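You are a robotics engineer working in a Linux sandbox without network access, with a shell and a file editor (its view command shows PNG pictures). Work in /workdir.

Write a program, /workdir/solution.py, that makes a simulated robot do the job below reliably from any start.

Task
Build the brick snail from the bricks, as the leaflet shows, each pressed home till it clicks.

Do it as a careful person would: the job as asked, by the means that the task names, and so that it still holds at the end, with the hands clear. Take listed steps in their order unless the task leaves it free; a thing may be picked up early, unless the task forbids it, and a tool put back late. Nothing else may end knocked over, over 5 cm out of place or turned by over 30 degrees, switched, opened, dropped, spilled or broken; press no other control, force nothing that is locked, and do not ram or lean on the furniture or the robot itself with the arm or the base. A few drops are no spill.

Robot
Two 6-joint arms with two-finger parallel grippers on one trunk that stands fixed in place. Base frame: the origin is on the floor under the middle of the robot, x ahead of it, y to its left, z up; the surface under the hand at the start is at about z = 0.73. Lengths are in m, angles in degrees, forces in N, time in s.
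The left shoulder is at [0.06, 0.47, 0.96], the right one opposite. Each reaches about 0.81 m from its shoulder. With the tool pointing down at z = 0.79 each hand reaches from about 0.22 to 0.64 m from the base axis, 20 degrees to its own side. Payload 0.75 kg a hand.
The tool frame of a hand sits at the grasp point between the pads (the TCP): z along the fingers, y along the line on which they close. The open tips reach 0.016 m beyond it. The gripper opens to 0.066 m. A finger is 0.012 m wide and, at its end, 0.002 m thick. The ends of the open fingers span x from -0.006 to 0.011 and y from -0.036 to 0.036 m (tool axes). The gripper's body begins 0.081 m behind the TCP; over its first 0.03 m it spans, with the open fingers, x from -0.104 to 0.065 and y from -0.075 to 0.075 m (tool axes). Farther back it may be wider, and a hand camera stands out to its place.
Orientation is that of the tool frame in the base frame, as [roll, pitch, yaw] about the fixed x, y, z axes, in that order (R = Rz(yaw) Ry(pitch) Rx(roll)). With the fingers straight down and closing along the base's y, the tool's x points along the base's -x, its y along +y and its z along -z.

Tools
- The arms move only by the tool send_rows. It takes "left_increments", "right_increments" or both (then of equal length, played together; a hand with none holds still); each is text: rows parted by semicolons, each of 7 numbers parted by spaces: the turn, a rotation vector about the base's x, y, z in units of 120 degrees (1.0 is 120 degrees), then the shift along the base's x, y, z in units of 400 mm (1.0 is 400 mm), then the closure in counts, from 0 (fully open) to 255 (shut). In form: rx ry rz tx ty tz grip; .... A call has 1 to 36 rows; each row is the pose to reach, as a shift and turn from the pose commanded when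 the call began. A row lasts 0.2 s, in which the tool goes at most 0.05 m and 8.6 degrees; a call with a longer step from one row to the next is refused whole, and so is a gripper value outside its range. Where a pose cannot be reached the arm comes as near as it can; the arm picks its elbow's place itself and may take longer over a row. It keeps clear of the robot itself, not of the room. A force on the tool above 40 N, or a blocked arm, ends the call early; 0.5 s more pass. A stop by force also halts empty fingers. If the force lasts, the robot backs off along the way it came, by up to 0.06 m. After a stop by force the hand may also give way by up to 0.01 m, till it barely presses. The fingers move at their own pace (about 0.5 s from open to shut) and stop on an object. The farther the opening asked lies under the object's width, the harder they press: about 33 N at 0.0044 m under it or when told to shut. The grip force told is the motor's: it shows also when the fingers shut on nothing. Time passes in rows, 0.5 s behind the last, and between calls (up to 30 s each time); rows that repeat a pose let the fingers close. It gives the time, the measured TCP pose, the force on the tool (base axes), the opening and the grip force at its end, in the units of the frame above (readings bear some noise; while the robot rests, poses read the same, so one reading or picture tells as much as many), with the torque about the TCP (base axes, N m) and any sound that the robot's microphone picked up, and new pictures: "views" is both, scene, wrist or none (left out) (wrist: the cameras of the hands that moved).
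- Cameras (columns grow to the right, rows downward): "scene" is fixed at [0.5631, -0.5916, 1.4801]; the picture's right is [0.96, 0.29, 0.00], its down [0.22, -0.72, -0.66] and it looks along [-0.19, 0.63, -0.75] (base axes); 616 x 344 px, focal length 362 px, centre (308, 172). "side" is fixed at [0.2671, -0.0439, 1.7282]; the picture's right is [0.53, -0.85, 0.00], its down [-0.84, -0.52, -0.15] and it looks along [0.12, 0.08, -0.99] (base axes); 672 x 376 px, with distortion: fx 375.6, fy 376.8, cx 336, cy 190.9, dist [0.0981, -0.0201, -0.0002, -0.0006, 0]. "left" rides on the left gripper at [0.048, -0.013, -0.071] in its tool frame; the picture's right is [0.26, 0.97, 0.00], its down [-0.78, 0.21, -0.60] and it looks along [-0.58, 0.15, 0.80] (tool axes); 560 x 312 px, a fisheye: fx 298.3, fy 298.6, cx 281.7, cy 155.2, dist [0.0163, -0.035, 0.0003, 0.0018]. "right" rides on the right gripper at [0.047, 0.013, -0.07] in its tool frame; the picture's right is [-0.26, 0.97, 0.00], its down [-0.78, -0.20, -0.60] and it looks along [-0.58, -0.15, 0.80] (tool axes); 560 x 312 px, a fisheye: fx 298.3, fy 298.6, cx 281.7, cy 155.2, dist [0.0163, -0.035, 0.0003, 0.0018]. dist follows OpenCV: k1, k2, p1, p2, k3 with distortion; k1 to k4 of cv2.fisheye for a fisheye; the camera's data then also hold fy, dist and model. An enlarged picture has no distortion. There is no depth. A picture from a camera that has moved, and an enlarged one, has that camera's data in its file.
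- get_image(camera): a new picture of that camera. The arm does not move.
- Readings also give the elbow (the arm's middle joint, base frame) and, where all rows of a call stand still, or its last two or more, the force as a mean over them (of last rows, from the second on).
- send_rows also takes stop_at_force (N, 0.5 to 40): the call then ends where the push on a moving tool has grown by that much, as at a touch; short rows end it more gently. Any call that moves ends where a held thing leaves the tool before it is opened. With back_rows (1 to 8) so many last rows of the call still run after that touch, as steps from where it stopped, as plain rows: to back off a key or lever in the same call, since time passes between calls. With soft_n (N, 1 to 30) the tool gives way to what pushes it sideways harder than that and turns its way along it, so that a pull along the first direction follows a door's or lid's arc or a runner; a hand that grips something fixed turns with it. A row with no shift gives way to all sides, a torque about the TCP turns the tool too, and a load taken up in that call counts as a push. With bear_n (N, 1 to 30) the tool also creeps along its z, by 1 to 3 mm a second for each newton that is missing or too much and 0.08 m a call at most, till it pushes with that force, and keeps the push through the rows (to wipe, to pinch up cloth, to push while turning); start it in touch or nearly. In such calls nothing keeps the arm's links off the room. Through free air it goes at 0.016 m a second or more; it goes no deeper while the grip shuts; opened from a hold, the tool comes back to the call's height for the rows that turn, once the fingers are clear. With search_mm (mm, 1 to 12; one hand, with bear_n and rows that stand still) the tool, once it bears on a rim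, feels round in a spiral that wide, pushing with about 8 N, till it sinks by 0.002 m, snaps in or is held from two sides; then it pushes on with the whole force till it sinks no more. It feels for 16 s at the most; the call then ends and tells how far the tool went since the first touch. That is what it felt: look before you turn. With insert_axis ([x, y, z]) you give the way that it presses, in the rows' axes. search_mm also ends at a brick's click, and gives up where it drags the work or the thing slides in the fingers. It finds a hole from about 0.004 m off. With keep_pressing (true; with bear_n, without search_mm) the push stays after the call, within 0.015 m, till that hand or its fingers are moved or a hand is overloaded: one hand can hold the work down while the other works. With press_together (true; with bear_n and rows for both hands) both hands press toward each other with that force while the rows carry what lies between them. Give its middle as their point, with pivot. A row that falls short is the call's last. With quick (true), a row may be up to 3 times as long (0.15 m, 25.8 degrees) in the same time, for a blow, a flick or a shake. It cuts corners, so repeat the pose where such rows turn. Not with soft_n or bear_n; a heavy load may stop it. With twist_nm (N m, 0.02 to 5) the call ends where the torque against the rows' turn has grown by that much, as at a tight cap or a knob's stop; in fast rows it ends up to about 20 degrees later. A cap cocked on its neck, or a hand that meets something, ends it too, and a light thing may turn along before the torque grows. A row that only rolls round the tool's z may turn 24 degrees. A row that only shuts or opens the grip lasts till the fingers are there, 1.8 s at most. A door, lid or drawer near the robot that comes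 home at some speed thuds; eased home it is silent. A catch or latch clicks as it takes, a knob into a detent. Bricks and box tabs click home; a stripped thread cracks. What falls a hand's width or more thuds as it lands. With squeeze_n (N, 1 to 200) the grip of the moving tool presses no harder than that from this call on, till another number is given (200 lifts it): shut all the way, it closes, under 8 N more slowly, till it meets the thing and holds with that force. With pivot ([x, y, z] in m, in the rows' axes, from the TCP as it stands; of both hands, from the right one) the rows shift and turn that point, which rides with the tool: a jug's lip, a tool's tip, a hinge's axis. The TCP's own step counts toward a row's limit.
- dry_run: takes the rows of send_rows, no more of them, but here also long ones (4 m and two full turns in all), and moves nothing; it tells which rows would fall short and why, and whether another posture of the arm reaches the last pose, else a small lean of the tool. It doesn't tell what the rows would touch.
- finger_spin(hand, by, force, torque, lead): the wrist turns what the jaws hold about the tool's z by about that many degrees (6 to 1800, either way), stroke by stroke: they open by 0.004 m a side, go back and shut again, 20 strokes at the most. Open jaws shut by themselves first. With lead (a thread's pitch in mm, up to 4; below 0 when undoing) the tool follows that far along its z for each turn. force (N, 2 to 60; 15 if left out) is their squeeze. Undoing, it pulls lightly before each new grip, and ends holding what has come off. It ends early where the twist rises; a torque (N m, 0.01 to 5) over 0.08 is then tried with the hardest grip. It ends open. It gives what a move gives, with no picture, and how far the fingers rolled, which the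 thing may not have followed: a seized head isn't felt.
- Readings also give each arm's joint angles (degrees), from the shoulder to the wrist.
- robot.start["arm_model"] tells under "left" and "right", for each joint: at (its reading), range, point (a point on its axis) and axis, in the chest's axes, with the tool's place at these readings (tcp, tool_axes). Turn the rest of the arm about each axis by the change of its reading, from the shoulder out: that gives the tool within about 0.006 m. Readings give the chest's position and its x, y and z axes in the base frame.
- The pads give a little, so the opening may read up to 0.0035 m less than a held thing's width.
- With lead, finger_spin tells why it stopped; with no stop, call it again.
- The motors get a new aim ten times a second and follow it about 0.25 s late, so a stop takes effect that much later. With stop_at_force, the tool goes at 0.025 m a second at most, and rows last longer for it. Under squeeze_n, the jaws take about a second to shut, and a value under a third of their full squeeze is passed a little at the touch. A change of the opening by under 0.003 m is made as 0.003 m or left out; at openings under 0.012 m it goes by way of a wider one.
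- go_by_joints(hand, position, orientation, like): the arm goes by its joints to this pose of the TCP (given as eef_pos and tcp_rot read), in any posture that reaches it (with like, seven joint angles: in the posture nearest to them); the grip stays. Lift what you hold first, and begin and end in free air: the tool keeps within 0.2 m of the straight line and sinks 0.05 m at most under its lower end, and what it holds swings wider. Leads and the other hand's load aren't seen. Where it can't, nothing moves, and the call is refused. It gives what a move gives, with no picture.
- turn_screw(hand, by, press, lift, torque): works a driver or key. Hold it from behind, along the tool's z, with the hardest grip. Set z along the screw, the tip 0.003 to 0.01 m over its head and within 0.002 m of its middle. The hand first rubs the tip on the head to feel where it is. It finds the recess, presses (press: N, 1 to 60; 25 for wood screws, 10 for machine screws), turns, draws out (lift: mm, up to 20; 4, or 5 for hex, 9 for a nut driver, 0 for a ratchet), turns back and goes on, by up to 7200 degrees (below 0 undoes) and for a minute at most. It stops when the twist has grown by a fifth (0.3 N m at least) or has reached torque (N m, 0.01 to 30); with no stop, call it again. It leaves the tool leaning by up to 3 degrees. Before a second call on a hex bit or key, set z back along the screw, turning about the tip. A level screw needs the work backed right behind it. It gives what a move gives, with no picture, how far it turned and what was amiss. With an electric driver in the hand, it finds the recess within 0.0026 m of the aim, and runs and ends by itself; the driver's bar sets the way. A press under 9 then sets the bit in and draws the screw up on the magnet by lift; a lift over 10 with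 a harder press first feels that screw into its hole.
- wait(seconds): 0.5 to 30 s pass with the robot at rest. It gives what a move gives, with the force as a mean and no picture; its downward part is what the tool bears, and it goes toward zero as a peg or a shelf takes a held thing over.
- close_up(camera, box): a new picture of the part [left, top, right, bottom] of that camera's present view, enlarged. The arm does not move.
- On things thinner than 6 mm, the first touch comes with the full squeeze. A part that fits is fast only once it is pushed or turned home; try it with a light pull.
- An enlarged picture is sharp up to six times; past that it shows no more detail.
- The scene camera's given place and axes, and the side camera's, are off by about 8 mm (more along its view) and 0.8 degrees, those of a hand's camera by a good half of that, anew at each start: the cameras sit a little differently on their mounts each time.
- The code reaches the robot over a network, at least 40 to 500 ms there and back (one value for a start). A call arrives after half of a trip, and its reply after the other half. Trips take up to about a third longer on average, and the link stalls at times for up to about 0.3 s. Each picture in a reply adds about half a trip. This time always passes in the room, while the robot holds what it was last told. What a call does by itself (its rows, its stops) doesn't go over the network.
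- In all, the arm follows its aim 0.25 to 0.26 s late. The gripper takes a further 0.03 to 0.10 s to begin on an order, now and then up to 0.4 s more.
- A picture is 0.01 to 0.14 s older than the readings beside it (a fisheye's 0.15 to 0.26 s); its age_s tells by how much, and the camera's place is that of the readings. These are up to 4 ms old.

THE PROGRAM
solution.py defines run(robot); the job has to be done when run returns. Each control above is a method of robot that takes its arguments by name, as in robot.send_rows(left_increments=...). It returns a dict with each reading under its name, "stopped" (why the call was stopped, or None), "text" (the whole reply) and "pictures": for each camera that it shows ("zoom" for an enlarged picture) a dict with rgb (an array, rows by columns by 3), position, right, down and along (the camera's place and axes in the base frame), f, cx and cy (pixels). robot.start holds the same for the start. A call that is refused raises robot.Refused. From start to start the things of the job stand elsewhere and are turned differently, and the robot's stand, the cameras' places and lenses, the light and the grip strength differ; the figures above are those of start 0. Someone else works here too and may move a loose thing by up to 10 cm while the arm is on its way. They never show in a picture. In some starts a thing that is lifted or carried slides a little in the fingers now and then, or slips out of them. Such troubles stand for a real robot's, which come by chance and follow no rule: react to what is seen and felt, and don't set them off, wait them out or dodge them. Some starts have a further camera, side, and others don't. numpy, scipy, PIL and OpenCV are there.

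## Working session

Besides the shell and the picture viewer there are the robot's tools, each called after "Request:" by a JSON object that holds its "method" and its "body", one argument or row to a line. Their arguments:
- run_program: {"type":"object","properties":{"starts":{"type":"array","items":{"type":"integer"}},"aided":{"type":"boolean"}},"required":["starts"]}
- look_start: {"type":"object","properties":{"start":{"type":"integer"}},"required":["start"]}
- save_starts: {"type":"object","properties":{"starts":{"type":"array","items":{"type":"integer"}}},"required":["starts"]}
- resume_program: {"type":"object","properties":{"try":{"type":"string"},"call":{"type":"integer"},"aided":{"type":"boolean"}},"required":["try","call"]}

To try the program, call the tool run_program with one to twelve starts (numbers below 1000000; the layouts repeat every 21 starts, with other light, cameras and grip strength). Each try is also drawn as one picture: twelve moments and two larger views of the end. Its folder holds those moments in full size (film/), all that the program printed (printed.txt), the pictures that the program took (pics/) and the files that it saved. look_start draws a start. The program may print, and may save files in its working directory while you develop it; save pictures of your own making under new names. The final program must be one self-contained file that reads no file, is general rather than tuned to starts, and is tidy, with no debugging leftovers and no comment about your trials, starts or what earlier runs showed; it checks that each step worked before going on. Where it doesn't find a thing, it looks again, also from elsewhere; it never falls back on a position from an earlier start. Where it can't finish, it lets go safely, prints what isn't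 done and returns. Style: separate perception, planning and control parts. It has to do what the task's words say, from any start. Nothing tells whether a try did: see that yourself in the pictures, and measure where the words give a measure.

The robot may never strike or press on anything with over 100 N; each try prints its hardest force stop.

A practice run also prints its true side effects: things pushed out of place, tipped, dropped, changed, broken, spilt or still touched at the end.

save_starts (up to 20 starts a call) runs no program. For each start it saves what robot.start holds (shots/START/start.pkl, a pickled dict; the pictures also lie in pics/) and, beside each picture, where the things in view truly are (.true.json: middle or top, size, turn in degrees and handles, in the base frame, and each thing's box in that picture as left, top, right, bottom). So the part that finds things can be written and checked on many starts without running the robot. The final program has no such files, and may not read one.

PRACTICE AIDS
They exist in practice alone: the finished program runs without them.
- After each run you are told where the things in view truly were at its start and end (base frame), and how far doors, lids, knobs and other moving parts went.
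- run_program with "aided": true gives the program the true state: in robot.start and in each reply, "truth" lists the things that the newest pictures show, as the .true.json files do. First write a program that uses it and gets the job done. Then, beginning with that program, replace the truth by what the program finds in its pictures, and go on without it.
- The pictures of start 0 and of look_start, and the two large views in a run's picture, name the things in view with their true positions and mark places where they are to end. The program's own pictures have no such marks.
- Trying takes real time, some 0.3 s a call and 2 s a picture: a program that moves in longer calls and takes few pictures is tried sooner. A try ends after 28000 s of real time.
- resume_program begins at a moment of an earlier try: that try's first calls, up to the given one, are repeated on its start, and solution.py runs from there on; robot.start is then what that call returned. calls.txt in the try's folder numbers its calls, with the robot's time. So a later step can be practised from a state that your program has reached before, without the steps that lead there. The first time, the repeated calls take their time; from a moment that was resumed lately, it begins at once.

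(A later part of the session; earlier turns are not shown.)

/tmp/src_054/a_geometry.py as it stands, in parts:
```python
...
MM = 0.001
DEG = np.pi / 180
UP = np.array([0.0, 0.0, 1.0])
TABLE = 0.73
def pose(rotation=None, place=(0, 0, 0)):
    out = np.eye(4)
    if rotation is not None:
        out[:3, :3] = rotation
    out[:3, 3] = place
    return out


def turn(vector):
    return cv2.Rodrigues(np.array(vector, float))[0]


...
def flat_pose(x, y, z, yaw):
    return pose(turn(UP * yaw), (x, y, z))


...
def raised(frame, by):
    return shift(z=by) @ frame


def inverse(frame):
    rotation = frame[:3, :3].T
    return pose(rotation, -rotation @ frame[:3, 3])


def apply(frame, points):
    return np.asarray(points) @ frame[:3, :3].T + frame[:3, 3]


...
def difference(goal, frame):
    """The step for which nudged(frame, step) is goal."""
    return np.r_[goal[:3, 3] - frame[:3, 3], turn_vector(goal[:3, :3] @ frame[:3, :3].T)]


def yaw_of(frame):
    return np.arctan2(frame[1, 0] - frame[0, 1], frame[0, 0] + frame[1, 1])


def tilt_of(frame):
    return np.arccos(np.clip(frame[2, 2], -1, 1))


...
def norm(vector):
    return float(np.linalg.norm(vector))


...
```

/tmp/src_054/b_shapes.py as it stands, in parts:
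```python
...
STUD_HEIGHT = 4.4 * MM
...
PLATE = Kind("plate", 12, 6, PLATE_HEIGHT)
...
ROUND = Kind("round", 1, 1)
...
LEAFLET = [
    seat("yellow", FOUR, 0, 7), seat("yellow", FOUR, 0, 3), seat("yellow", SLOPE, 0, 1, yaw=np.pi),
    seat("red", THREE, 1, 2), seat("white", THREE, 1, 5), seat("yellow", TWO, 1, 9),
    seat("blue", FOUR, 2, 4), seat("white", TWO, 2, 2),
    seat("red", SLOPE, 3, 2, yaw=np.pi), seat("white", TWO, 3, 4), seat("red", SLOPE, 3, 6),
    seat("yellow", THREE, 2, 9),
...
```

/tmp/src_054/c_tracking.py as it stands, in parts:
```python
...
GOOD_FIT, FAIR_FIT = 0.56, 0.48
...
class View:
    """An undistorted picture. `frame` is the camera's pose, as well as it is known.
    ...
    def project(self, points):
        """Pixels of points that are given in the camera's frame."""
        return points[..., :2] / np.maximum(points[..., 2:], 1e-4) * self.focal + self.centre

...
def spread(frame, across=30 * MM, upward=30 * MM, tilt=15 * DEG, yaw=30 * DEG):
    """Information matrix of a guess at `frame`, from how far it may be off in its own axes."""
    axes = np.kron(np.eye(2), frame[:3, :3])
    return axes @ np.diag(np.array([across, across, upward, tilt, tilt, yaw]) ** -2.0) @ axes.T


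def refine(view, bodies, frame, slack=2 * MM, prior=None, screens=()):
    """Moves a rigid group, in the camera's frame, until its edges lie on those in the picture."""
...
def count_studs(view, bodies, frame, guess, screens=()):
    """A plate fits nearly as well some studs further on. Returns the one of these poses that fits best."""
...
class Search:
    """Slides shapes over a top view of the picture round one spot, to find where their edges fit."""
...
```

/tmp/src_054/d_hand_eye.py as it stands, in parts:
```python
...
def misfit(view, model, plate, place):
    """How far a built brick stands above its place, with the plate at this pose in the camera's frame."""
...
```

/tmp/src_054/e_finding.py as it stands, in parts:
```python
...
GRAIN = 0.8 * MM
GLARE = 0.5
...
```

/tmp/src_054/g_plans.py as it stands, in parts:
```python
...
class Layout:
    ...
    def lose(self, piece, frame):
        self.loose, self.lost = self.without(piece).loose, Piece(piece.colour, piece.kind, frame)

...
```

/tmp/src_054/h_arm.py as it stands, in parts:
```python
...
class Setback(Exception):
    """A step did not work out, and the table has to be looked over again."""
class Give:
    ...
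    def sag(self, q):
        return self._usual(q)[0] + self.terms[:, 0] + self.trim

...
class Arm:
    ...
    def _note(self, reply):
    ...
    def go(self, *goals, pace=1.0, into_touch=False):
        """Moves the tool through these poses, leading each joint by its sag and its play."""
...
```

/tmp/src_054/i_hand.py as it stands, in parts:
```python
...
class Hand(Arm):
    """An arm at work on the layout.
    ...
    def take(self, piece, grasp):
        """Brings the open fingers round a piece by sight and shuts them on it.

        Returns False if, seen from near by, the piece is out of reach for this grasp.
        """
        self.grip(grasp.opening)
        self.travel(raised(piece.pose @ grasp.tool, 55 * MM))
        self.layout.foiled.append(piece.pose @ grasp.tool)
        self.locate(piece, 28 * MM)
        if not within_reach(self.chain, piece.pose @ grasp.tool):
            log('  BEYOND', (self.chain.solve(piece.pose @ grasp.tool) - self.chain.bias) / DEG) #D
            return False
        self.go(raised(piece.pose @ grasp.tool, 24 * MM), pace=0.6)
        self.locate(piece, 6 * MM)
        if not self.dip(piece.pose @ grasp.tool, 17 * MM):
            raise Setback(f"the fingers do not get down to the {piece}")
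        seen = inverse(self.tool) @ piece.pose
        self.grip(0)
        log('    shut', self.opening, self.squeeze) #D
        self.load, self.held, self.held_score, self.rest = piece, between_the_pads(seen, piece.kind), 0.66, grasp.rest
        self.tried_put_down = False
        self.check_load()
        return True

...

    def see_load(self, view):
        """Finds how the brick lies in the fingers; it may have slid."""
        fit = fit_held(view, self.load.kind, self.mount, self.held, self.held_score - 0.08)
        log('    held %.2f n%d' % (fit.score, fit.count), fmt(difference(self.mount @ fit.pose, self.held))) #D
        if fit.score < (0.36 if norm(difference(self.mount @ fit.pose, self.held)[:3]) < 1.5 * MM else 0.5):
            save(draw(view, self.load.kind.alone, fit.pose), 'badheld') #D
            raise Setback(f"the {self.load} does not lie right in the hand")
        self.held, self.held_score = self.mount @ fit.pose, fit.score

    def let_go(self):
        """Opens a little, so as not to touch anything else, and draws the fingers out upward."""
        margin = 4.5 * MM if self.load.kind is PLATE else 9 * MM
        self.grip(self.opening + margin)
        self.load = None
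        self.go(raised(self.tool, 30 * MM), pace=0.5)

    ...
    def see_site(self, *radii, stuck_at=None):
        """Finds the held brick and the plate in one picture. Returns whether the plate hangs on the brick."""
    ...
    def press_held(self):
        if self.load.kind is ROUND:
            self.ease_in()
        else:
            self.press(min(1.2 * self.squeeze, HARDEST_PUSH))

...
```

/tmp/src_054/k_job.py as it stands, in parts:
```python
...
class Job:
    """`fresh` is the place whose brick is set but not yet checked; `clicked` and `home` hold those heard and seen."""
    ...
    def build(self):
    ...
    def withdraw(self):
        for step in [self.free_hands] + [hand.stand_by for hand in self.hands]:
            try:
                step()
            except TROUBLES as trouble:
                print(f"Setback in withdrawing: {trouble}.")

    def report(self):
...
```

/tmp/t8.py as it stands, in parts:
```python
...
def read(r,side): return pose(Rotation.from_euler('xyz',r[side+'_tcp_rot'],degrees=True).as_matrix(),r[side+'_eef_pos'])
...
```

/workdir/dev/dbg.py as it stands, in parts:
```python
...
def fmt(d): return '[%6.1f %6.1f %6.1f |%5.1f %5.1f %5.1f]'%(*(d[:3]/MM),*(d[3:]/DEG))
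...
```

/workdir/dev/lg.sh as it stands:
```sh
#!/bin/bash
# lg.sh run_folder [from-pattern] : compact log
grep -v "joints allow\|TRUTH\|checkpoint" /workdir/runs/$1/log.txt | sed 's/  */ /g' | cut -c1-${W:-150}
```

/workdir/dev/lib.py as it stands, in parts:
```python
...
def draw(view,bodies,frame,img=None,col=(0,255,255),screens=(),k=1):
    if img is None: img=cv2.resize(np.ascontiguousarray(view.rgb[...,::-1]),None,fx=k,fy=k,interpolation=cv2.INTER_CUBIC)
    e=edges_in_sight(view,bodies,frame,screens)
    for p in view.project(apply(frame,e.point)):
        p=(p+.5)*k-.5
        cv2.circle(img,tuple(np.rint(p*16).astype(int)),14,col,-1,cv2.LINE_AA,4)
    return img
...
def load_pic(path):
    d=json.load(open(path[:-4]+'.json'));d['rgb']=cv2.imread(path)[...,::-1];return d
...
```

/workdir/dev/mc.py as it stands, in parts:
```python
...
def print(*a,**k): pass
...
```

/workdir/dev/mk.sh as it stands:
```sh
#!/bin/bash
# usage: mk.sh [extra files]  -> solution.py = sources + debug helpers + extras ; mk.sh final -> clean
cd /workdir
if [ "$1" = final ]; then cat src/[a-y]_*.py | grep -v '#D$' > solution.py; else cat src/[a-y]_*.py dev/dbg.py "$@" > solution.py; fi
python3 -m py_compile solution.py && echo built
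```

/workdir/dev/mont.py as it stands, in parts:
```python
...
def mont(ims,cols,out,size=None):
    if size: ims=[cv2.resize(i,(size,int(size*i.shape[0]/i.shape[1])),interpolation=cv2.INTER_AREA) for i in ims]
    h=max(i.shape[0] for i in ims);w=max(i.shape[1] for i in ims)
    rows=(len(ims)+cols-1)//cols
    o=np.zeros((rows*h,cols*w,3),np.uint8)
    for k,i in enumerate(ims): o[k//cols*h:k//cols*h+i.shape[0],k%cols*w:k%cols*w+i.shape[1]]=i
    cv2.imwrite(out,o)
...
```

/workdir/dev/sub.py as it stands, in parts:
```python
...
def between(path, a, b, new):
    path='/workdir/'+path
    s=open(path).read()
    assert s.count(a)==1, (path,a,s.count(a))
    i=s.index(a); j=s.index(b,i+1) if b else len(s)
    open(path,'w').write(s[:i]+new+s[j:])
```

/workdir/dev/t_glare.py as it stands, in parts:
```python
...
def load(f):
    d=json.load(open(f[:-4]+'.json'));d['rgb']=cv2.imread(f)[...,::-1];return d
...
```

View /tmp/m.png

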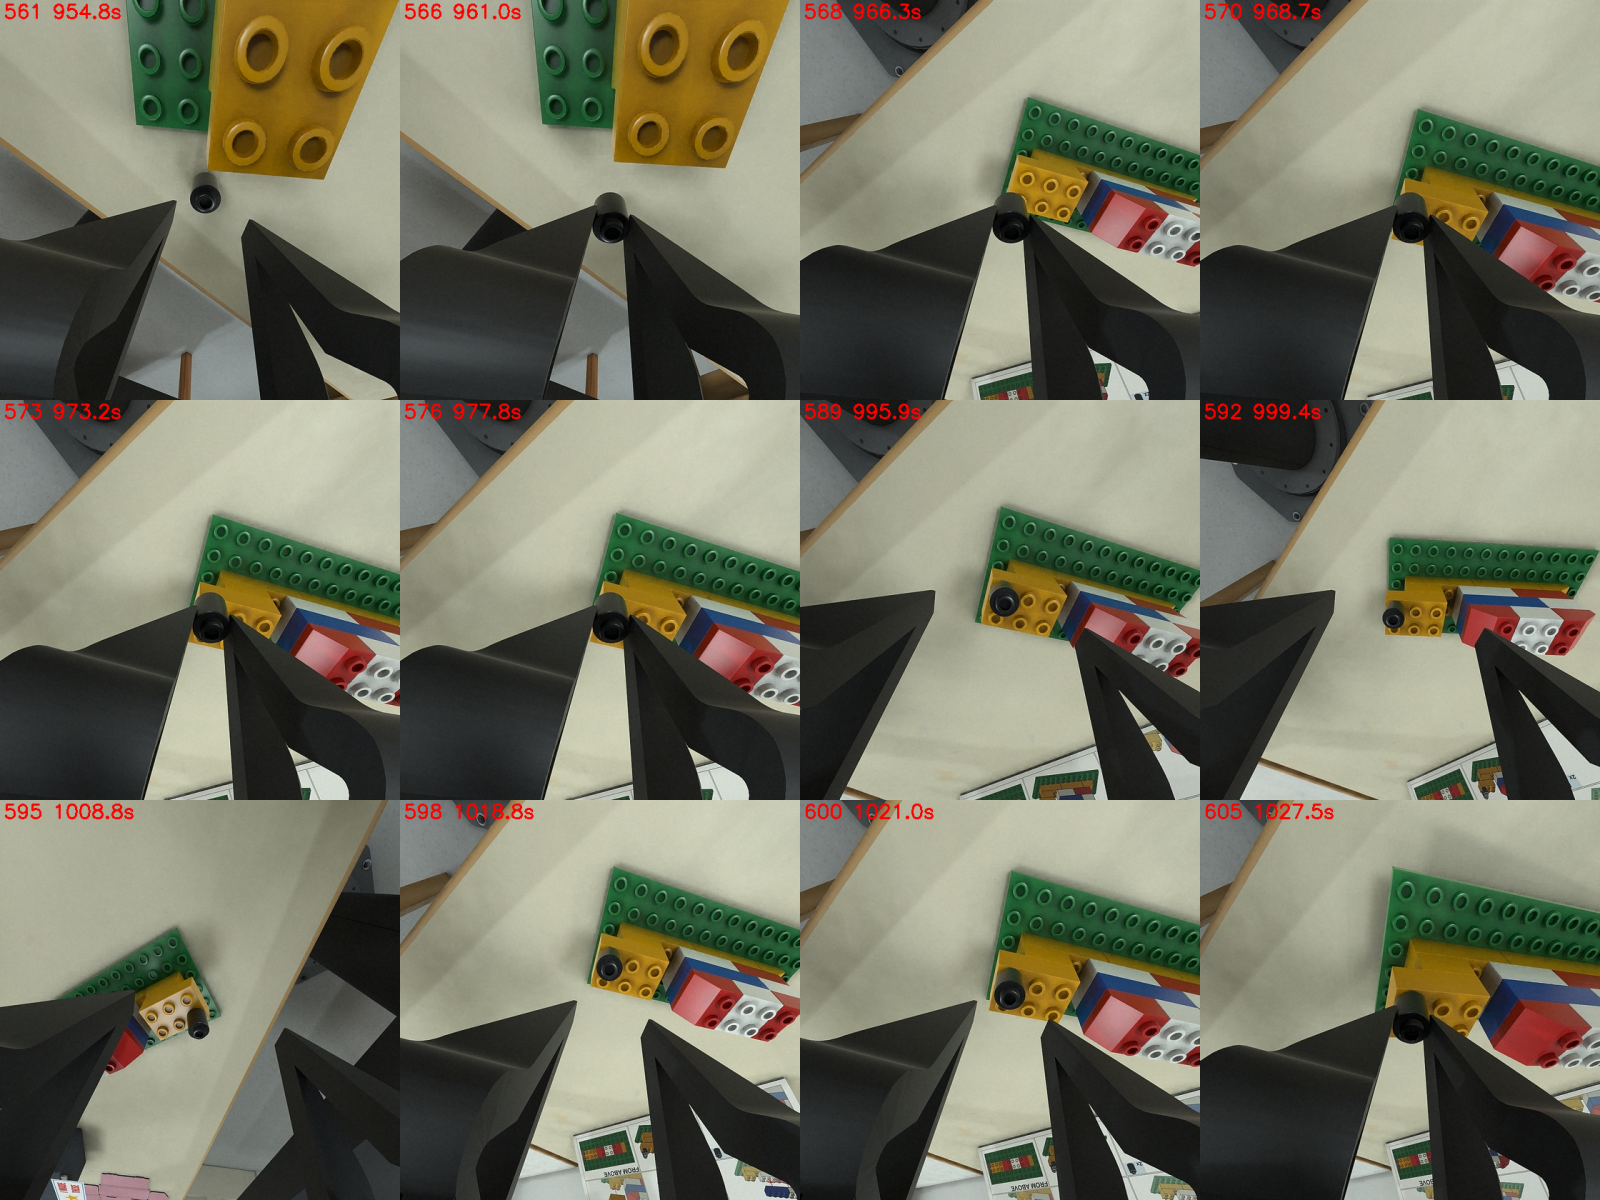

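```bash
cd /workdir && grep -n "^def misfit" -B1 -A32 src/*.py | cut -d- -f3- | cut -c1-170; grep -n "^def offset_from" -A12 src/*.py | cut -d- -f3-; grep -n "^def hangs_on" -A14 src/*.py | cut -d- -f3-; grep -n "^def refine" -A48 src/c_tracking.py | cut -d- -f2-; grep -n "^def find_stray" -A50 src/e_finding.py | cut -d- -f2-
```

```text
src/d_hand_eye.py:105:def misfit(view, model, plate, place):
    """How far a built brick stands above its place, with the plate at this pose in the camera's frame."""
    screens = [(kind, plate @ at) for kind, at in model if at is not place.pose]
    fits = []
    for rise in np.arange(0, 4.6, 1.5) * MM:
        guess = plate @ raised(place.pose, rise)
        prior = guess, spread(guess, 0.4 * MM, 2 * MM, 1.5 * DEG, 0.5 * DEG)
        fits.append(refine(view, place.kind.alone, guess, 0.8 * MM, prior, screens))
    fit = max(fits, key=lambda fit: fit.score)
    log('    misfit', place, '%.2f n%d' % (fit.score, fit.count), fmt(difference(inverse(plate) @ fit.pose, place.pose))) #D
    return apply(inverse(plate @ place.pose) @ fit.pose, place.kind.sockets)[:, 2].max() if fit.score > 0.44 else np.inf
src/d_hand_eye.py:90:def offset_from(target, brick, kind):
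    """How far the worst stud of a brick is off to the side of its target, and how high the brick stands."""
    relative = inverse(target) @ brick
    return np.linalg.norm((apply(relative, kind.sockets) - kind.sockets)[:, :2], axis=1).max(), relative[2, 3]


def hangs_on(view, model, brick, target, screens):
    """Whether the plate has come up with a brick that was lifted off `target`; poses in the camera's frame."""
    tilts = [(0, 0, 0), (4, 0, 0), (-4, 0, 0), (0, 4, 0), (0, -4, 0)]
    guesses = [brick @ pose(turn(np.array(tilt) * DEG), -3 * MM * UP) @ inverse(target) for tilt in tilts]
    fit = max((refine(view, model, guess, 3 * MM, screens=screens) for guess in guesses), key=lambda fit: fit.score)
    log('    hang? %.2f' % fit.score, fmt(difference(inverse(fit.pose) @ brick, target))) #D
    return fit.score > 0.5 and norm(difference(brick, fit.pose @ target)[:3]) < 6 * MM
src/d_hand_eye.py:96:def hangs_on(view, model, brick, target, screens):
    """Whether the plate has come up with a brick that was lifted off `target`; poses in the camera's frame."""
    tilts = [(0, 0, 0), (4, 0, 0), (-4, 0, 0), (0, 4, 0), (0, -4, 0)]
    guesses = [brick @ pose(turn(np.array(tilt) * DEG), -3 * MM * UP) @ inverse(target) for tilt in tilts]
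    fit = max((refine(view, model, guess, 3 * MM, screens=screens) for guess in guesses), key=lambda fit: fit.score)
    log('    hang? %.2f' % fit.score, fmt(difference(inverse(fit.pose) @ brick, target))) #D
    return fit.score > 0.5 and norm(difference(brick, fit.pose @ target)[:3]) < 6 * MM


def misfit(view, model, plate, place):
    """How far a built brick stands above its place, with the plate at this pose in the camera's frame."""
    screens = [(kind, plate @ at) for kind, at in model if at is not place.pose]
    fits = []
    for rise in np.arange(0, 4.6, 1.5) * MM:
        guess = plate @ raised(place.pose, rise)
139:def refine(view, bodies, frame, slack=2 * MM, prior=None, screens=()):
    """Moves a rigid group, in the camera's frame, until its edges lie on those in the picture."""
    anchor, stiffness = prior or (frame, spread(frame))
    information = np.zeros((6, 6))
    edges = edges_in_sight(view, bodies, frame, screens)
    if len(edges.point) < 12:
        return Fit(frame, 0.0, 0.0, 0, information)
    scale = view.focal / np.median(apply(frame, edges.point)[:, 2])
    finest = max(0.7, 0.12 * MM * scale)
    for width in np.geomspace(max(slack * scale / 2, finest), finest, 4):
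        pixels, normals = edge_normals(view, apply(frame, edges.point), edges.along @ frame[:3, :3].T)
        offsets, weights = edge_candidates(view, pixels, normals, edges.polarity, 2.5 * width + 1)
        for _ in range(4):
            points = apply(frame, edges.point)
            gaps = offsets - ((view.project(points) - pixels) * normals).sum(1)[:, None]
            belief = weights * np.exp(-0.5 * (gaps / width) ** 2)
            share = belief / (belief.sum(1, keepdims=True) + 0.15)
            depth = points[:, 2:]
            pull = np.c_[normals, -(normals * points[:, :2]).sum(1, keepdims=True) / depth] * view.focal / depth
            jacobian = np.c_[pull, np.cross(points - frame[:3, 3], pull)] / (2 * width)
            information = jacobian.T @ (jacobian * share.sum(1, keepdims=True))
            push = jacobian.T @ (share * gaps).sum(1) / (2 * width) + stiffness @ difference(anchor, frame)
            frame = nudged(frame, np.linalg.solve(information + stiffness, push))
    support = edge_support(gaps, weights, finest)
    holes = edges.polarity > 0
    return Fit(frame, support.mean(), support[holes].mean() if holes.any() else 0.0, len(support), information)


def evidence(view, bodies, frame, screens=()):
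    """How much the picture speaks for a group at exactly this pose in the camera's frame."""
    edges = edges_in_sight(view, bodies, frame, screens)
    if len(edges.point) < 12:
        return 0.0
    points = apply(frame, edges.point)
    width = max(0.8, 0.15 * MM * view.focal / np.median(points[:, 2]))
    pixels, normals = edge_normals(view, points, edges.along @ frame[:3, :3].T)
    return (edge_support(*edge_candidates(view, pixels, normals, edges.polarity, 3 * width), width) - 0.38).sum()


def count_studs(view, bodies, frame, guess, screens=()):
    """A plate fits nearly as well some studs further on. Returns the one of these poses that fits best."""
    def merit(other):
        return evidence(view, bodies, other, screens) - apart(view.frame @ other, guess) / (4 * MM)

    while True:
        steps = itertools.product((-PITCH, 0, PITCH), repeat=2)
        best = max((frame @ shift(*step) for step in steps), key=merit)
        if np.allclose(best, frame):
            return frame
250:def find_stray(view, piece, spot, model, plate):
    """Looks round a spot for a brick that may lie anyhow: (the weight of the evidence, its pose or None).

    `plate` is the model's pose in the camera's frame. What a guess would hide of the model counts against it.
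    """
    kind, best = piece.kind, (12, None)
    screens = [(shape, plate @ at) for shape, at in model]
    inside = kind.core + 0.6 * (kind.outline - kind.core)
    unscreened = evidence(view, model, plate)
    for guess in stray_guesses(view, piece, spot, [column_of(shape, view.frame @ at) for shape, at in screens]):
        seen = inverse(view.frame) @ guess
        for slack in (4 * MM, 2 * MM, 1 * MM):
            fit = refine(view, kind.alone, seen, slack, (seen, spread(seen, 6 * MM, 6 * MM, 8 * DEG, 8 * DEG)), screens)
            seen = fit.pose
        free = all(shape.depth(apply(inverse(at) @ seen, inside)).max() < 0 for shape, at in screens)
        if free and fit.score > FAIR_FIT and has_colour(view, piece, seen):
            weight = (evidence(view, kind.alone, seen, screens)
                      + min(evidence(view, model, plate, [(kind, seen)]) - unscreened, 0))
            find_stray.all.append((weight, fit, norm(tint_of(colours_of(view, kind, seen)) - TINTS[piece.colour]))) #D
            best = max(best, (weight, view.frame @ seen), key=lambda found: found[0])
    return best
find_stray.all = [] #D


class Ground:
    """A map of where the table is bare but for the parts.

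    It is made from a view `top`, and from `rest`, the same with the parts blocked out.
    `blocks` are the dark boxes that stand on the table, `litter` is what is small and unknown there.
    """

    CELL = 5 * GRAIN

    def __init__(self, top, rest, sightings, earlier=None):
        ticks = np.arange(AREA_NEAR, AREA_FAR, self.CELL), np.arange(-AREA_SIDE, AREA_SIDE, self.CELL)
        self.grid = np.stack(np.broadcast_arrays(ticks[0][:, None], ticks[1], TABLE), -1)
        pixels = top.pixels(self.grid)
        slope = np.sqrt(sum((part ** 2).mean(2) for part in gradients(top.log, 1.5)))
        smooth = (lookup(cv2.dilate(slope, np.ones((5, 5))), pixels) < 0.024) & top.shows(pixels)
        labels = cv2.connectedComponents(self._grown(smooth, -8 * MM).astype(np.uint8), connectivity=4)[1]
        bare, parts = np.zeros_like(smooth), np.zeros_like(smooth)
        for sighting in sightings:
            gaps = level_gaps(self.grid, column_of(sighting.kind, sighting.pose))
            votes = np.bincount(labels[gaps < 40 * MM], minlength=2)[1:]
            bare |= (labels == votes.argmax() + 1) & (votes.max() > 0)
            parts |= gaps < 22 * MM
        grey = cv2.GaussianBlur(top.log.mean(2), (0, 0), 2)
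        dark = (grey < np.median(lookup(grey, pixels)[bare | parts]) - 0.45).astype(np.uint8) & (top.blocked == 0)
        strays = np.unique(labels[~self._hull(parts) | (lookup(dark, pixels) > 0)])
        bare = self._grown(self._grown(bare | (labels > 0) & ~np.isin(labels, strays), 14 * MM), -6 * MM)
        table = self._hull(bare)
```

```bash
cd /workdir && cat > dev/t_408.py <<'EOF'
exec(open('/workdir/dev/lib.py').read())
def log(*a): print(*a)
model=PLATE.alone+[(b.kind,b.pose) for b in LEAFLET[:13]];place=LEAFLET[12]
ims=[]
for n in (636,639,642,645,647):
    v=View(load_pic('/workdir/runs/054_start408/pics/%d_zoom.png'%n))
    best=None
    for x,y,a in itertools.product((.385,.40,.415),(.17,.185,.2,.215),(-160,-163)):
        pass
    # coarse search for the plate
    cands=[]
    for a in np.arange(-170,-149,3)*DEG:
        g=flat_pose(.41,.15,TABLE,a)
        s=Search(v,apply(g,UP*(PLATE.height+2*MM)),60*MM,norm(PLATE.half)+25*MM,GRAIN) if not cands else s
        f=refine(v,model[:13],inverse(v.frame)@s.best(model[:13],g,())[1],4*MM)
        f=refine(v,model[:13],f.pose,2*MM);f=refine(v,model[:13],count_studs(v,model[:13],f.pose,g),1*MM);cands.append(f)
    f=max(cands,key=lambda f:f.score);print(n,'plate %.2f'%f.score,(v.frame@f.pose)[:3,3],yaw_of(v.frame@f.pose)/DEG)
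    for v.glare in (0,GLARE): print('  rise',misfit(v,model,f.pose,place))
    v.glare=0
    c=v.project(apply(f.pose@place.pose,ROUND.core)[None])[0].astype(int)
    im=draw(v,model,f.pose,k=4);raw=cv2.resize(np.ascontiguousarray(v.rgb[...,::-1]),None,fx=4,fy=4,interpolation=cv2.INTER_CUBIC)
    cr=lambda i:i[max(4*c[1]-160,0):4*c[1]+160,max(4*c[0]-160,0):4*c[0]+160]
    ims.append(np.vstack([cr(im),cr(raw)]))
mont(ims,5,'/tmp/m.png')
EOF
python3 dev/t_408.py
```

```text
636 plate 0.14 [0.426 0.126 0.726] -153.32602879749263
    misfit black round 0.25 n76 [  -0.2   -0.3   -0.5 |   1.7  -0.1  -0.0]
  rise inf
    misfit black round 0.26 n76 [  -0.3   -0.4   -0.6 |   1.7   0.2  -0.0]
  rise inf
639 plate 0.18 [0.434 0.129 0.733] -150.50516070610922
    misfit black round 0.24 n77 [   0.4   -0.1    2.3 |   0.6   0.7  -0.0]
  rise inf
    misfit black round 0.25 n77 [   0.5    0.0    5.0 |  -0.7   0.4  -0.0]
  rise inf
642 plate 0.16 [0.431 0.134 0.73 ] -151.16744919827542
    misfit black round 0.09 n78 [  -0.1    0.0    3.2 |   0.0  -0.0  -0.0]
  rise inf
    misfit black round 0.09 n78 [  -0.1    0.0    3.2 |   0.0  -0.0  -0.0]
  rise inf
645 plate 0.18 [0.435 0.13  0.734] -151.58244186993687
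    misfit black round 0.11 n76 [  -0.0   -0.2    0.8 |   0.8   0.5  -0.0]
  rise inf
    misfit black round 0.10 n77 [  -0.1    0.1    3.3 |  -0.7  -0.2   0.0]
  rise inf
647 plate 0.16 [0.451 0.136 0.727] -149.15950956841445
    misfit black round 0.16 n66 [  -0.1    0.0    1.5 |  -0.2  -0.5   0.0]
  rise inf
    misfit black round 0.16 n77 [   0.0   -0.2    1.8 |  -0.2  -0.4  -0.0]
  rise inf
```

View /tmp/m.png

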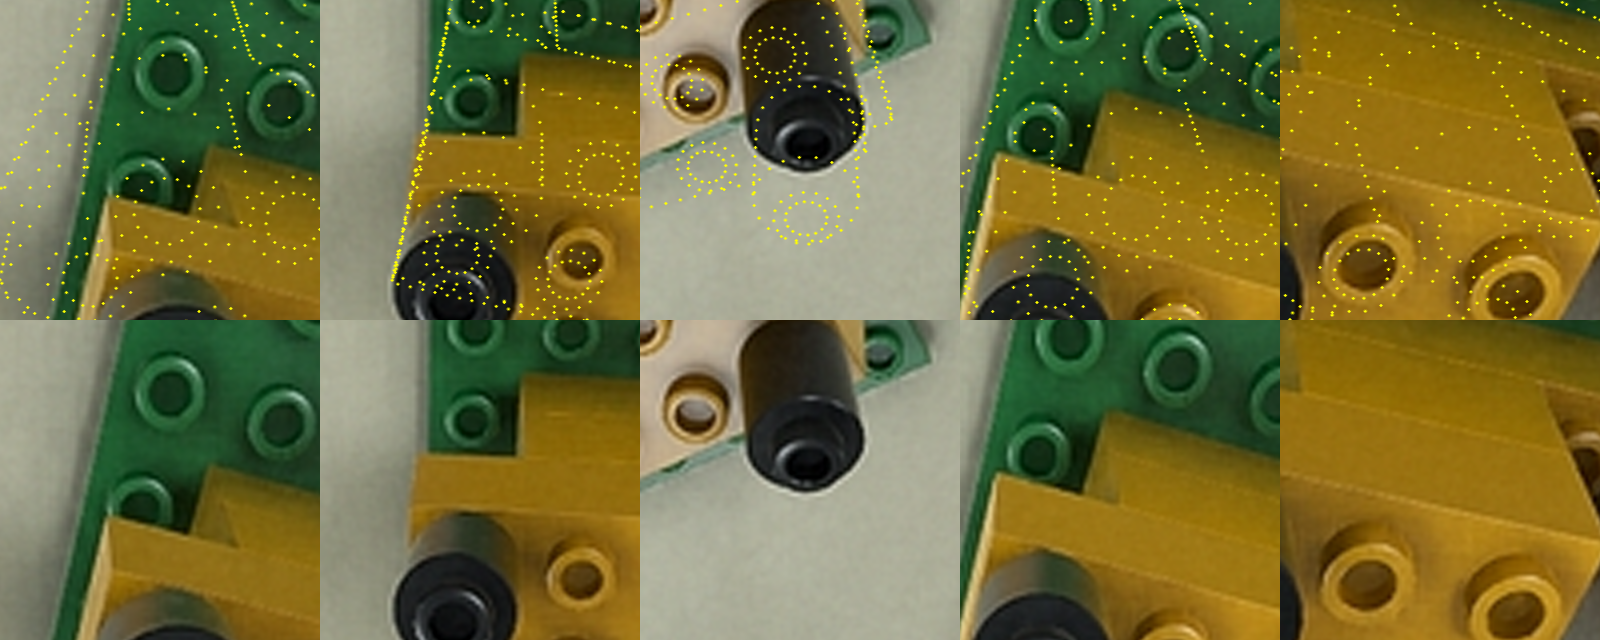

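```bash
cd /workdir && sed -i 's/np.arange(-170,-149,3)\*DEG/np.arange(-200,-120,3)*DEG/; s/g=flat_pose(.41,.15,TABLE,a)/g=flat_pose(.42,.15,TABLE,a)/; s/,60\*MM,norm/,75*MM,norm/' dev/t_408.py && python3 dev/t_408.py
```

```text
636 plate 0.71 [0.433 0.13  0.734] -139.81246420207003
    misfit black round 0.36 n77 [   0.0   -0.3    1.9 |   0.5  -0.5  -0.0]
  rise inf
    misfit black round 0.43 n66 [  -0.0   -0.3   -1.7 |   0.8  -0.7   0.0]
  rise inf
639 plate 0.73 [0.432 0.13  0.733] -139.95712089456765
    misfit black round 0.35 n78 [   0.4   -0.1    0.7 |  -0.2   1.3  -0.0]
  rise inf
    misfit black round 0.67 n66 [   0.4   -0.4   -2.3 |   2.7   1.9  -0.0]
  rise -0.0023351507528266424
642 plate 0.35 [0.427 0.131 0.735] -139.76218185863092
    misfit black round 0.29 n77 [   0.1   -0.1    1.8 |   0.1  -0.7  -0.0]
  rise inf
    misfit black round 0.41 n77 [   0.3    0.0    3.0 |   1.3   0.8  -0.0]
  rise inf
645 plate 0.75 [0.433 0.132 0.734] -139.84873697512845
    misfit black round 0.35 n78 [   0.2   -0.2    2.2 |  -0.2  -0.3  -0.0]
  rise inf
    misfit black round 0.39 n66 [   0.2   -0.2   -1.4 |   0.3   0.1  -0.0]
  rise inf
647 plate 0.72 [0.433 0.131 0.734] -139.90840499787979
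    misfit black round 0.36 n77 [   0.3   -0.0    1.0 |   0.6  -0.1   0.0]
  rise inf
    misfit black round 0.41 n66 [   0.2   -0.1   -1.2 |   1.0   0.1   0.0]
  rise inf
```

View /tmp/m.png

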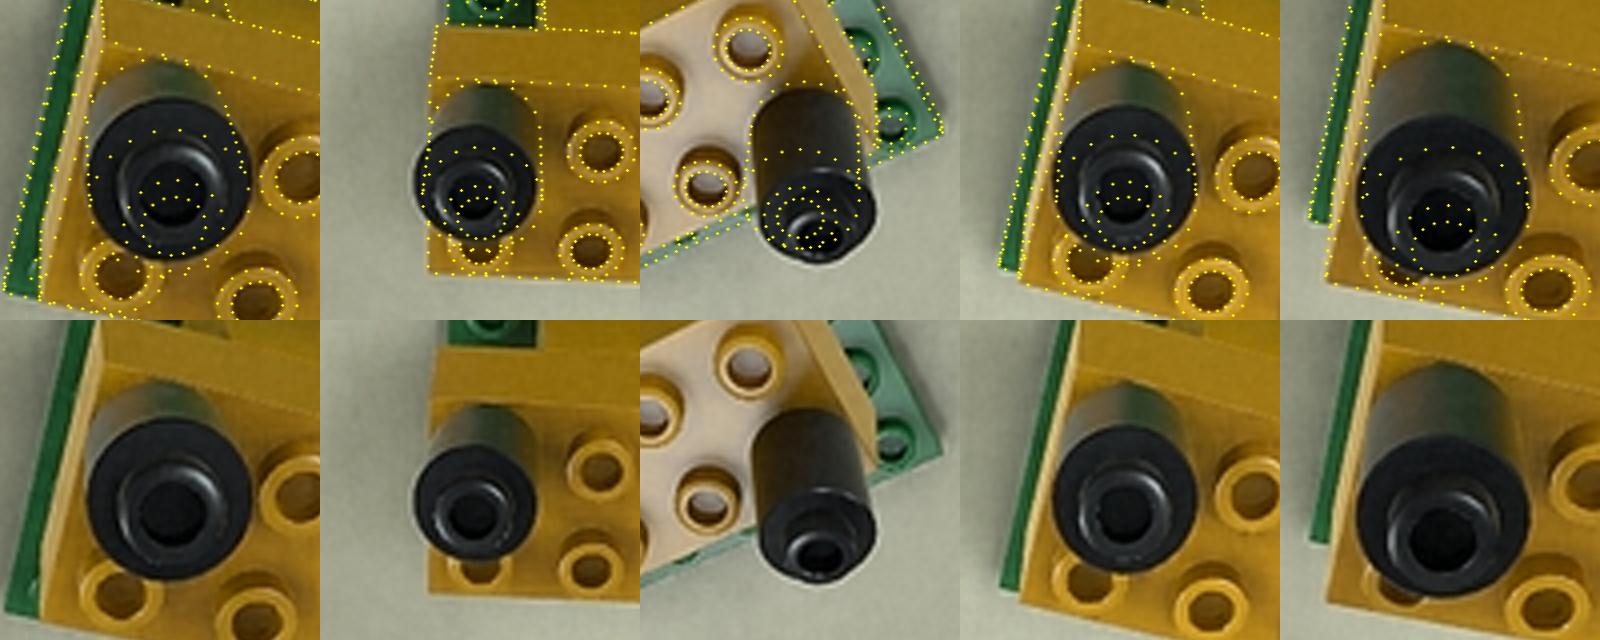

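```bash
cd /workdir && sed -n 100,116p src/d_hand_eye.py >/dev/null; python3 - <<'EOF'
from dev.sub import *
between('src/d_hand_eye.py','def misfit(',None,'''def misfit(view, model, plate, place):
    """How far a built brick stands above its place, with the plate at this pose in the camera's frame.

    If it is not there upright, it may stand cocked on its studs, and then counts as resting on them.
    """
    screens = [(kind, plate @ at) for kind, at in model if at is not place.pose]

    def best_fit(tilts, looseness):
        guesses = [plate @ raised(place.pose, rise) @ pose(turn(tilt))
                   for rise in np.arange(0, 4.6, 1.5) * MM for tilt in tilts]
        priors = [(guess, spread(guess, 0.4 * MM, 2 * MM, looseness, 0.5 * DEG)) for guess in guesses]
        fits = [refine(view, place.kind.alone, prior[0], 0.8 * MM, prior, screens) for prior in priors]
        fit = max(fits, key=lambda fit: fit.score); log('    misfit', place, len(tilts), '%.2f n%d' % (fit.score, fit.count), fmt(difference(inverse(plate) @ fit.pose, place.pose))) #D
        return max(fits, key=lambda fit: fit.score)

    fit = best_fit(np.zeros((1, 3)), 1.5 * DEG)
    if fit.score > FAIR_FIT:
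        return apply(inverse(plate @ place.pose) @ fit.pose, place.kind.sockets)[:, 2].max()
    cocks = np.diag(np.r_[np.minimum(2 * MM / place.kind.half[::-1], 7 * DEG), 0])[:2]
    return STUD_HEIGHT if best_fit(np.r_[cocks, -cocks], 3 * DEG).score > FAIR_FIT else np.inf
''')
EOF
grep -n "FAIR_FIT *[,=]" src/*.py | head -2; sed -i 's/^mont(ims.*$//' dev/t_408.py; python3 dev/t_408.py
```

```text
src/c_tracking.py:7:GOOD_FIT, FAIR_FIT = 0.56, 0.48
636 plate 0.71 [0.433 0.13  0.734] -139.81246420207003
    misfit black round 1 0.36 n77 [   0.0   -0.3    1.9 |   0.5  -0.5  -0.0]
    misfit black round 4 0.76 n66 [  -0.0   -0.2    1.7 |   8.2   2.9   0.2]
  rise 0.0044
    misfit black round 1 0.43 n66 [  -0.0   -0.3   -1.7 |   0.8  -0.7   0.0]
    misfit black round 4 0.76 n66 [  -0.0   -0.2    1.6 |   8.2   2.9   0.2]
  rise 0.0044
639 plate 0.73 [0.432 0.13  0.733] -139.95712089456765
    misfit black round 1 0.35 n78 [   0.4   -0.1    0.7 |  -0.2   1.3  -0.0]
    misfit black round 4 0.80 n66 [   0.2   -0.1    1.3 |   8.4   2.1   0.1]
  rise 0.0044
    misfit black round 1 0.67 n66 [   0.4   -0.4   -2.3 |   2.7   1.9  -0.0]
  rise -0.0023351507528266424
642 plate 0.35 [0.427 0.131 0.735] -139.76218185863092
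    misfit black round 1 0.29 n77 [   0.1   -0.1    1.8 |   0.1  -0.7  -0.0]
    misfit black round 4 0.71 n76 [   0.0    0.1    1.1 |   8.1   2.8   0.2]
  rise 0.0044
    misfit black round 1 0.41 n77 [   0.3    0.0    3.0 |   1.3   0.8  -0.0]
    misfit black round 4 0.77 n77 [   0.1    0.2    1.5 |   7.8   3.0   0.2]
  rise 0.0044
645 plate 0.75 [0.433 0.132 0.734] -139.84873697512845
    misfit black round 1 0.35 n78 [   0.2   -0.2    2.2 |  -0.2  -0.3  -0.0]
    misfit black round 4 0.76 n77 [   0.3   -0.1    2.5 |   9.5   2.6   0.2]
  rise 0.0044
    misfit black round 1 0.39 n66 [   0.2   -0.2   -1.4 |   0.3   0.1  -0.0]
    misfit black round 4 0.75 n77 [   0.3   -0.1    2.5 |   9.5   2.6   0.2]
  rise 0.0044
647 plate 0.72 [0.433 0.131 0.734] -139.90840499787979
    misfit black round 1 0.36 n77 [   0.3   -0.0    1.0 |   0.6  -0.1   0.0]
    misfit black round 4 0.76 n69 [   0.4    0.1    1.5 |   9.1   2.0   0.1]
  rise 0.0044
    misfit black round 1 0.41 n66 [   0.2   -0.1   -1.2 |   1.0   0.1   0.0]
    misfit black round 4 0.74 n69 [   0.4    0.1    1.6 |   9.3   2.0   0.1]
  rise 0.0044
```

```bash
cd /workdir && python3 - <<'EOF'
from dev.sub import *
between('src/d_hand_eye.py','def misfit(',None,'''def misfit(view, model, plate, place):
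    """How far a built brick stands above its place, with the plate at this pose in the camera's frame.

    One that stands cocked on its studs counts as resting on top of them.
    """
    screens = [(kind, plate @ at) for kind, at in model if at is not place.pose]

    def best_fit(tilts, looseness):
        guesses = [plate @ raised(place.pose, rise) @ pose(turn(tilt))
                   for rise in np.arange(0, 4.6, 1.5) * MM for tilt in tilts]
        priors = [(guess, spread(guess, 0.4 * MM, 2 * MM, looseness, 0.5 * DEG)) for guess in guesses]
        return max((refine(view, place.kind.alone, prior[0], 0.8 * MM, prior, screens) for prior in priors),
                   key=lambda fit: fit.score)

    cocks = np.diag(np.r_[np.minimum(2 * MM / place.kind.half[::-1], 7 * DEG), 0])[:2]
    fit, cocked = best_fit(np.zeros((1, 3)), 1.5 * DEG), best_fit(np.r_[cocks, -cocks], 3 * DEG)
    log('    misfit', place, '%.2f n%d' % (fit.score, fit.count), fmt(difference(inverse(plate) @ fit.pose, place.pose)), 'cocked %.2f' % cocked.score, fmt(difference(inverse(plate) @ cocked.pose, place.pose))) #D
    if cocked.score > max(fit.score + 0.1, FAIR_FIT) and tilt_of(inverse(plate) @ cocked.pose) > 3 * DEG:
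        return STUD_HEIGHT
    return apply(inverse(plate @ place.pose) @ fit.pose, place.kind.sockets)[:, 2].max() if fit.score > 0.44 else np.inf
''')
sub('src/i_hand.py','''            return False
        self.layout.loose.remove(piece)
''','''            return False
        if piece.astray and tilt_of(piece.pose) < 15 * DEG:
            self.check_loose()
        self.layout.loose.remove(piece)
''')
sub('src/i_hand.py','''    def see_load(self, view):''','''    def check_loose(self):
        """Lifts a brick a little off the model. If the model comes with it, the brick is pressed in and left there."""
        piece, start, self.sounds = self.load, self.tool, ""
        self.go(raised(start, 10 * MM), pace=0.4)
        if self.see_site(6 * MM, 28 * MM, stuck_at=inverse(self.layout.plate.pose) @ piece.pose):
            self.go(start, pace=0.3, into_touch=True)
            self.press_held()
            self.let_go()
            self.layout.lose(piece, piece.pose)
            raise Setback(f"the {piece} sticks on the model")

    def see_load(self, view):''')
EOF
cat > dev/e_408.py <<'EOF'

def rebuilt(robot,s,built,fresh):
    now=robot.start
    class R: start=pickle.load(open('/workdir/shots/%d/start.pkl'%s,'rb'))
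    job=Job(R);job.robot=robot
    for h in job.hands:
        h.robot=robot;h._note(now);h.aim=h.joints+h.give.sag(h.joints);h.looked_from=h.joints
    job.layout.built=LEAFLET[:built];job.fresh=LEAFLET[built-1] if fresh else None
    job.clicked=set(LEAFLET[:built-fresh]);job.home=set(job.clicked);job.builder=job.chains[0]
    return job
def run(robot):
    job=rebuilt(robot,408,13,1)
    if MODE=='stuck':
        old=Hand.inspect;n=[1]
        Hand.inspect=lambda s,p:(old(s,p),np.inf)[len(n) and n.pop()]
    try: job.build()
    except Unfinished as e: print(e)
    job.withdraw();job.report()
EOF
echo "MODE='press'" > dev/e_mode.py; dev/mk.sh dev/e_408.py dev/e_mode.py
```

```text
built
```

Request:
{"method": "save_starts", "body": {
  "starts": [408]
}}

```text
shots/408: start.pkl, pics/000_scene.true.json, pics/000_right.true.json, pics/000_left.true.json, pics/000_side.true.json
```

Request:
{"method": "resume_program", "body": {
  "try": "054_start408",
  "call": 588
}}

```text
start 408: the program ran to its end; ended at 1179 s after 107 calls; force stops 0; side effects: none; picture: runs/056_start408/film.png
truly, at the start (base frame, m): green base plate middle [0.491, 0.039, 0.735], turned 164.0 degrees; yellow two-by-two sloped brick middle [0.328, 0.11, 0.742], turned -66.0 degrees; yellow two-by-four brick middle [0.406, 0.21, 0.742], turned -171.0 degrees; yellow two-by-four brick middle [0.56, -0.159, 0.742], turned -83.0 degrees; red two-by-three brick middle [0.446, -0.164, 0.742], turned 129.0 degrees; white two-by-three brick middle [0.329, -0.237, 0.742], turned 76.0 degrees; yellow two-by-two brick middle [0.389, 0.349, 0.742], turned 86.0 degrees; white two-by-two brick middle [0.316, 0.285, 0.742], turned 132.0 degrees; blue two-by-four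 brick middle [0.447, -0.332, 0.742], turned 7.0 degrees; red two-by-two sloped brick middle [0.373, -0.096, 0.742], turned -90.0 degrees; white two-by-two brick middle [0.569, -0.277, 0.742], turned -33.0 degrees; red two-by-two sloped brick middle [0.578, 0.162, 0.742], turned -3.0 degrees; yellow two-by-three brick middle [0.332, 0.205, 0.742], turned -179.0 degrees; black round brick middle [0.625, 0.3, 0.742], turned 144.0 degrees; black round brick middle [0.324, 0.043, 0.742], turned -162.0 degrees; sticker middle [0.481, 0.425, 0.805], turned -90.0 degrees
truly, at the end (base frame, m): green base plate middle [0.431, 0.126, 0.735], turned -139.0 degrees; yellow two-by-two sloped brick middle [0.48, 0.168, 0.748], turned 41.0 degrees; yellow two-by-four brick middle [0.395, 0.095, 0.748], turned 41.0 degrees; yellow two-by-four brick middle [0.443, 0.137, 0.748], turned 41.0 degrees; red two-by-three brick middle [0.461, 0.152, 0.767], turned -139.0 degrees; white two-by-three brick middle [0.425, 0.121, 0.767], turned -139.0 degrees; yellow two-by-two brick middle [0.383, 0.084, 0.767], turned -49.0 degrees; white two-by-two brick middle [0.467, 0.158, 0.786], turned -139.0 degrees; blue two-by-four brick middle [0.431, 0.126, 0.786], turned -139.0 degrees; red two-by-two sloped brick middle [0.419, 0.116, 0.806], turned -139.0 degrees; white two-by-two brick middle [0.443, 0.137, 0.806], turned 41.0 degrees; red two-by-two sloped brick middle [0.467, 0.158, 0.806], turned 41.0 degrees; yellow two-by-three brick middle [0.376, 0.079, 0.786], turned 41.0 degrees; black round brick middle [0.37, 0.063, 0.806], turned 107.0 degrees; black round brick middle [0.359, 0.075, 0.806], turned -64.0 degrees; sticker middle [0.481, 0.425, 0.805], turned -90.0 degrees
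truly, parts that move: gift box front wall turns from 90 (shut) to 0 (open) degrees: 0 at the start, 0 to 0 on the way, 0 at the end
The snail is built; every brick clicked and was seen in its place.
```

```bash
cd /workdir && W=200 dev/lg.sh 056_start408 | grep "misfit\|push\|SOUND\|TOP\|SET\|MEND" | cut -c1-170; echo "MODE='stuck'" > dev/e_mode.py; dev/mk.sh dev/e_408.py dev/e_mode.py
```

```text
 misfit black round 0.37 n77 [ -0.0 -0.2 1.9 | -0.8 -1.5 0.0] cocked 0.73 [ 0.2 -0.1 2.4 | 9.1 2.6 0.2]
 push 2.0 [-0.54, -1.04, 6.58] sync [-0.58 0.085 0.172] xyz [367.621 74.544 834.549] w 0.0
 push 3.2 [0.02, -2.89, 9.28] sync [-0.476 0.384 0.172] xyz [368.01 74.451 834.256] w 0.0
 push 4.4 [-1.78, -1.83, 12.19] sync [-0.252 0.156 0.008] xyz [368.099 74.346 834.249] w 0.0
 push 5.6000000000000005 [-0.12, -4.77, 15.85] sync [-0.074 0.899 0.439] xyz [368.081 74.252 834.251] w 0.0
 push 0 [-1.55, 1.61, -0.1] sync [-0.092 -0.128 -0.603] xyz [368.379 73.856 834.557] w 0.0
 TOP 
 misfit black round 0.71 n76 [ 0.0 -0.2 1.6 | 0.5 -2.5 0.0] cocked 0.73 [ 0.2 -0.1 1.3 | 0.4 -3.4 -0.0]
 SOUND heard: click
 push 2.0 [-0.01, -3.27, 10.57] sync [-0.041 0.425 0.11 ] xyz [364.435 73.42 833.931] w 0.0
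 push 0 [-0.48, 0.26, -0.68] sync [-0.126 0.088 -0.121] xyz [365.132 74.031 833.839] w 0.0
 TOP heard: click
 misfit black round 0.78 n77 [ 0.1 -0.3 1.3 | 0.9 0.5 -0.0] cocked 0.76 [ 0.1 -0.2 2.5 | 2.3 0.8 0.0]
 push 2.0 [0.44, -2.2, 9.17] sync [-0.025 0.507 0.428] xyz [376.882 64.585 825.466] w 0.0143
 push 3.2 [1.8, -5.14, 9.15] sync [-0.07 0.711 1.406] xyz [376.768 64.59 825.464] w 0.0143
 push 4.4 [2.53, -6.41, 10.85] sync [-0.02 0.853 1.48 ] xyz [376.763 64.699 825.369] w 0.0143
 push 5.6000000000000005 [2.01, -7.19, 12.4] sync [0.038 0.912 1.675] xyz [376.748 64.805 825.367] w 0.0143
 push 0 [1.37, -2.29, -0.8] sync [-0.062 0.387 0.925] xyz [376.644 64.812 825.47 ] w 0.0143
 push 2.0 [-0.3, -0.87, 5.19] sync [-0.419 -0.066 0.168] xyz [375.956 63.843 823.437] w 0.0143
 push 3.2 [-0.95, -1.47, 5.35] sync [-0.472 -0.107 0.319] xyz [375.948 64.347 822.439] w 0.0143
 SOUND heard: click
 push 4.4 [0.83, -4.42, 11.76] sync [-0.013 0.927 0.634] xyz [375.804 66.065 821.035] w 0.0143
 push 0 [2.98, -3.26, 1.21] sync [0.222 0.502 1.103] xyz [375.703 66.065 821.035] w 0.0143
 SET black round attempts 2 heard: click
 misfit black round 0.70 n61 [ -0.0 0.0 0.2 | 0.4 0.3 0.0] cocked 0.66 [ 0.1 0.3 1.5 | 2.7 0.4 0.0]
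built
```

Request:
{"method": "resume_program", "body": {
  "try": "054_start408",
  "call": 588
}}

```text
start 408: the program ran to its end; ended at 1449 s after 216 calls; force stops 0; side effects: none; picture: runs/057_start408/film.png
truly, at the start (base frame, m): green base plate middle [0.491, 0.039, 0.735], turned 164.0 degrees; yellow two-by-two sloped brick middle [0.328, 0.11, 0.742], turned -66.0 degrees; yellow two-by-four brick middle [0.406, 0.21, 0.742], turned -171.0 degrees; yellow two-by-four brick middle [0.56, -0.159, 0.742], turned -83.0 degrees; red two-by-three brick middle [0.446, -0.164, 0.742], turned 129.0 degrees; white two-by-three brick middle [0.329, -0.237, 0.742], turned 76.0 degrees; yellow two-by-two brick middle [0.389, 0.349, 0.742], turned 86.0 degrees; white two-by-two brick middle [0.316, 0.285, 0.742], turned 132.0 degrees; blue two-by-four brick middle [0.447, -0.332, 0.742], turned 7.0 degrees; red two-by-two sloped brick middle [0.373, -0.096, 0.742], turned -90.0 degrees; white two-by-two brick middle [0.569, -0.277, 0.742], turned -33.0 degrees; red two-by-two sloped brick middle [0.578, 0.162, 0.742], turned -3.0 degrees; yellow two-by-three brick middle [0.332, 0.205, 0.742], turned -179.0 degrees; black round brick middle [0.625, 0.3, 0.742], turned 144.0 degrees; black round brick middle [0.324, 0.043, 0.742], turned -162.0 degrees; sticker middle [0.481, 0.425, 0.805], turned -90.0 degrees
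truly, at the end (base frame, m): green base plate middle [0.421, 0.135, 0.735], turned -151.0 degrees; yellow two-by-two sloped brick middle [0.477, 0.166, 0.748], turned 29.0 degrees; yellow two-by-four brick middle [0.379, 0.112, 0.748], turned 29.0 degrees; yellow two-by-four brick middle [0.435, 0.143, 0.748], turned 29.0 degrees; red two-by-three brick middle [0.456, 0.154, 0.767], turned -151.0 degrees; white two-by-three brick middle [0.414, 0.131, 0.767], turned -151.0 degrees; yellow two-by-two brick middle [0.365, 0.104, 0.767], turned -61.0 degrees; white two-by-two brick middle [0.463, 0.158, 0.786], turned -151.0 degrees; blue two-by-four brick middle [0.421, 0.135, 0.786], turned -151.0 degrees; red two-by-two sloped brick middle [0.407, 0.127, 0.806], turned -151.0 degrees; white two-by-two brick middle [0.435, 0.143, 0.806], turned 29.0 degrees; red two-by-two sloped brick middle [0.463, 0.158, 0.806], turned 29.0 degrees; yellow two-by-three brick middle [0.358, 0.1, 0.787], turned 29.0 degrees; black round brick middle [0.625, 0.3, 0.742], turned 144.0 degrees; black round brick middle [0.316, 0.156, 0.742], turned -140.0 degrees; sticker middle [0.481, 0.425, 0.805], turned -90.0 degrees
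truly, parts that move: gift box front wall turns from 90 (shut) to 0 (open) degrees: 0 at the start, 0 to 0 on the way, 0 at the end
Setback with the black round: the black round is not on its studs.
Setback with the black round: the black round sticks on the model.
Setback with the black round: the black round sticks on the model.
Setback with the black round: the black round sticks on the model.
Setback with the black round: the black round sticks on the model.
Setback with the black round: the black round sticks on the model.
Setback with the black round: the black round sticks on the model.
Setback with the black round: the black round is not where it was seen.
the black round could not be set
Not done: the black round of layer 4 is not set.
Not done: the black round of layer 4 is not set.
```

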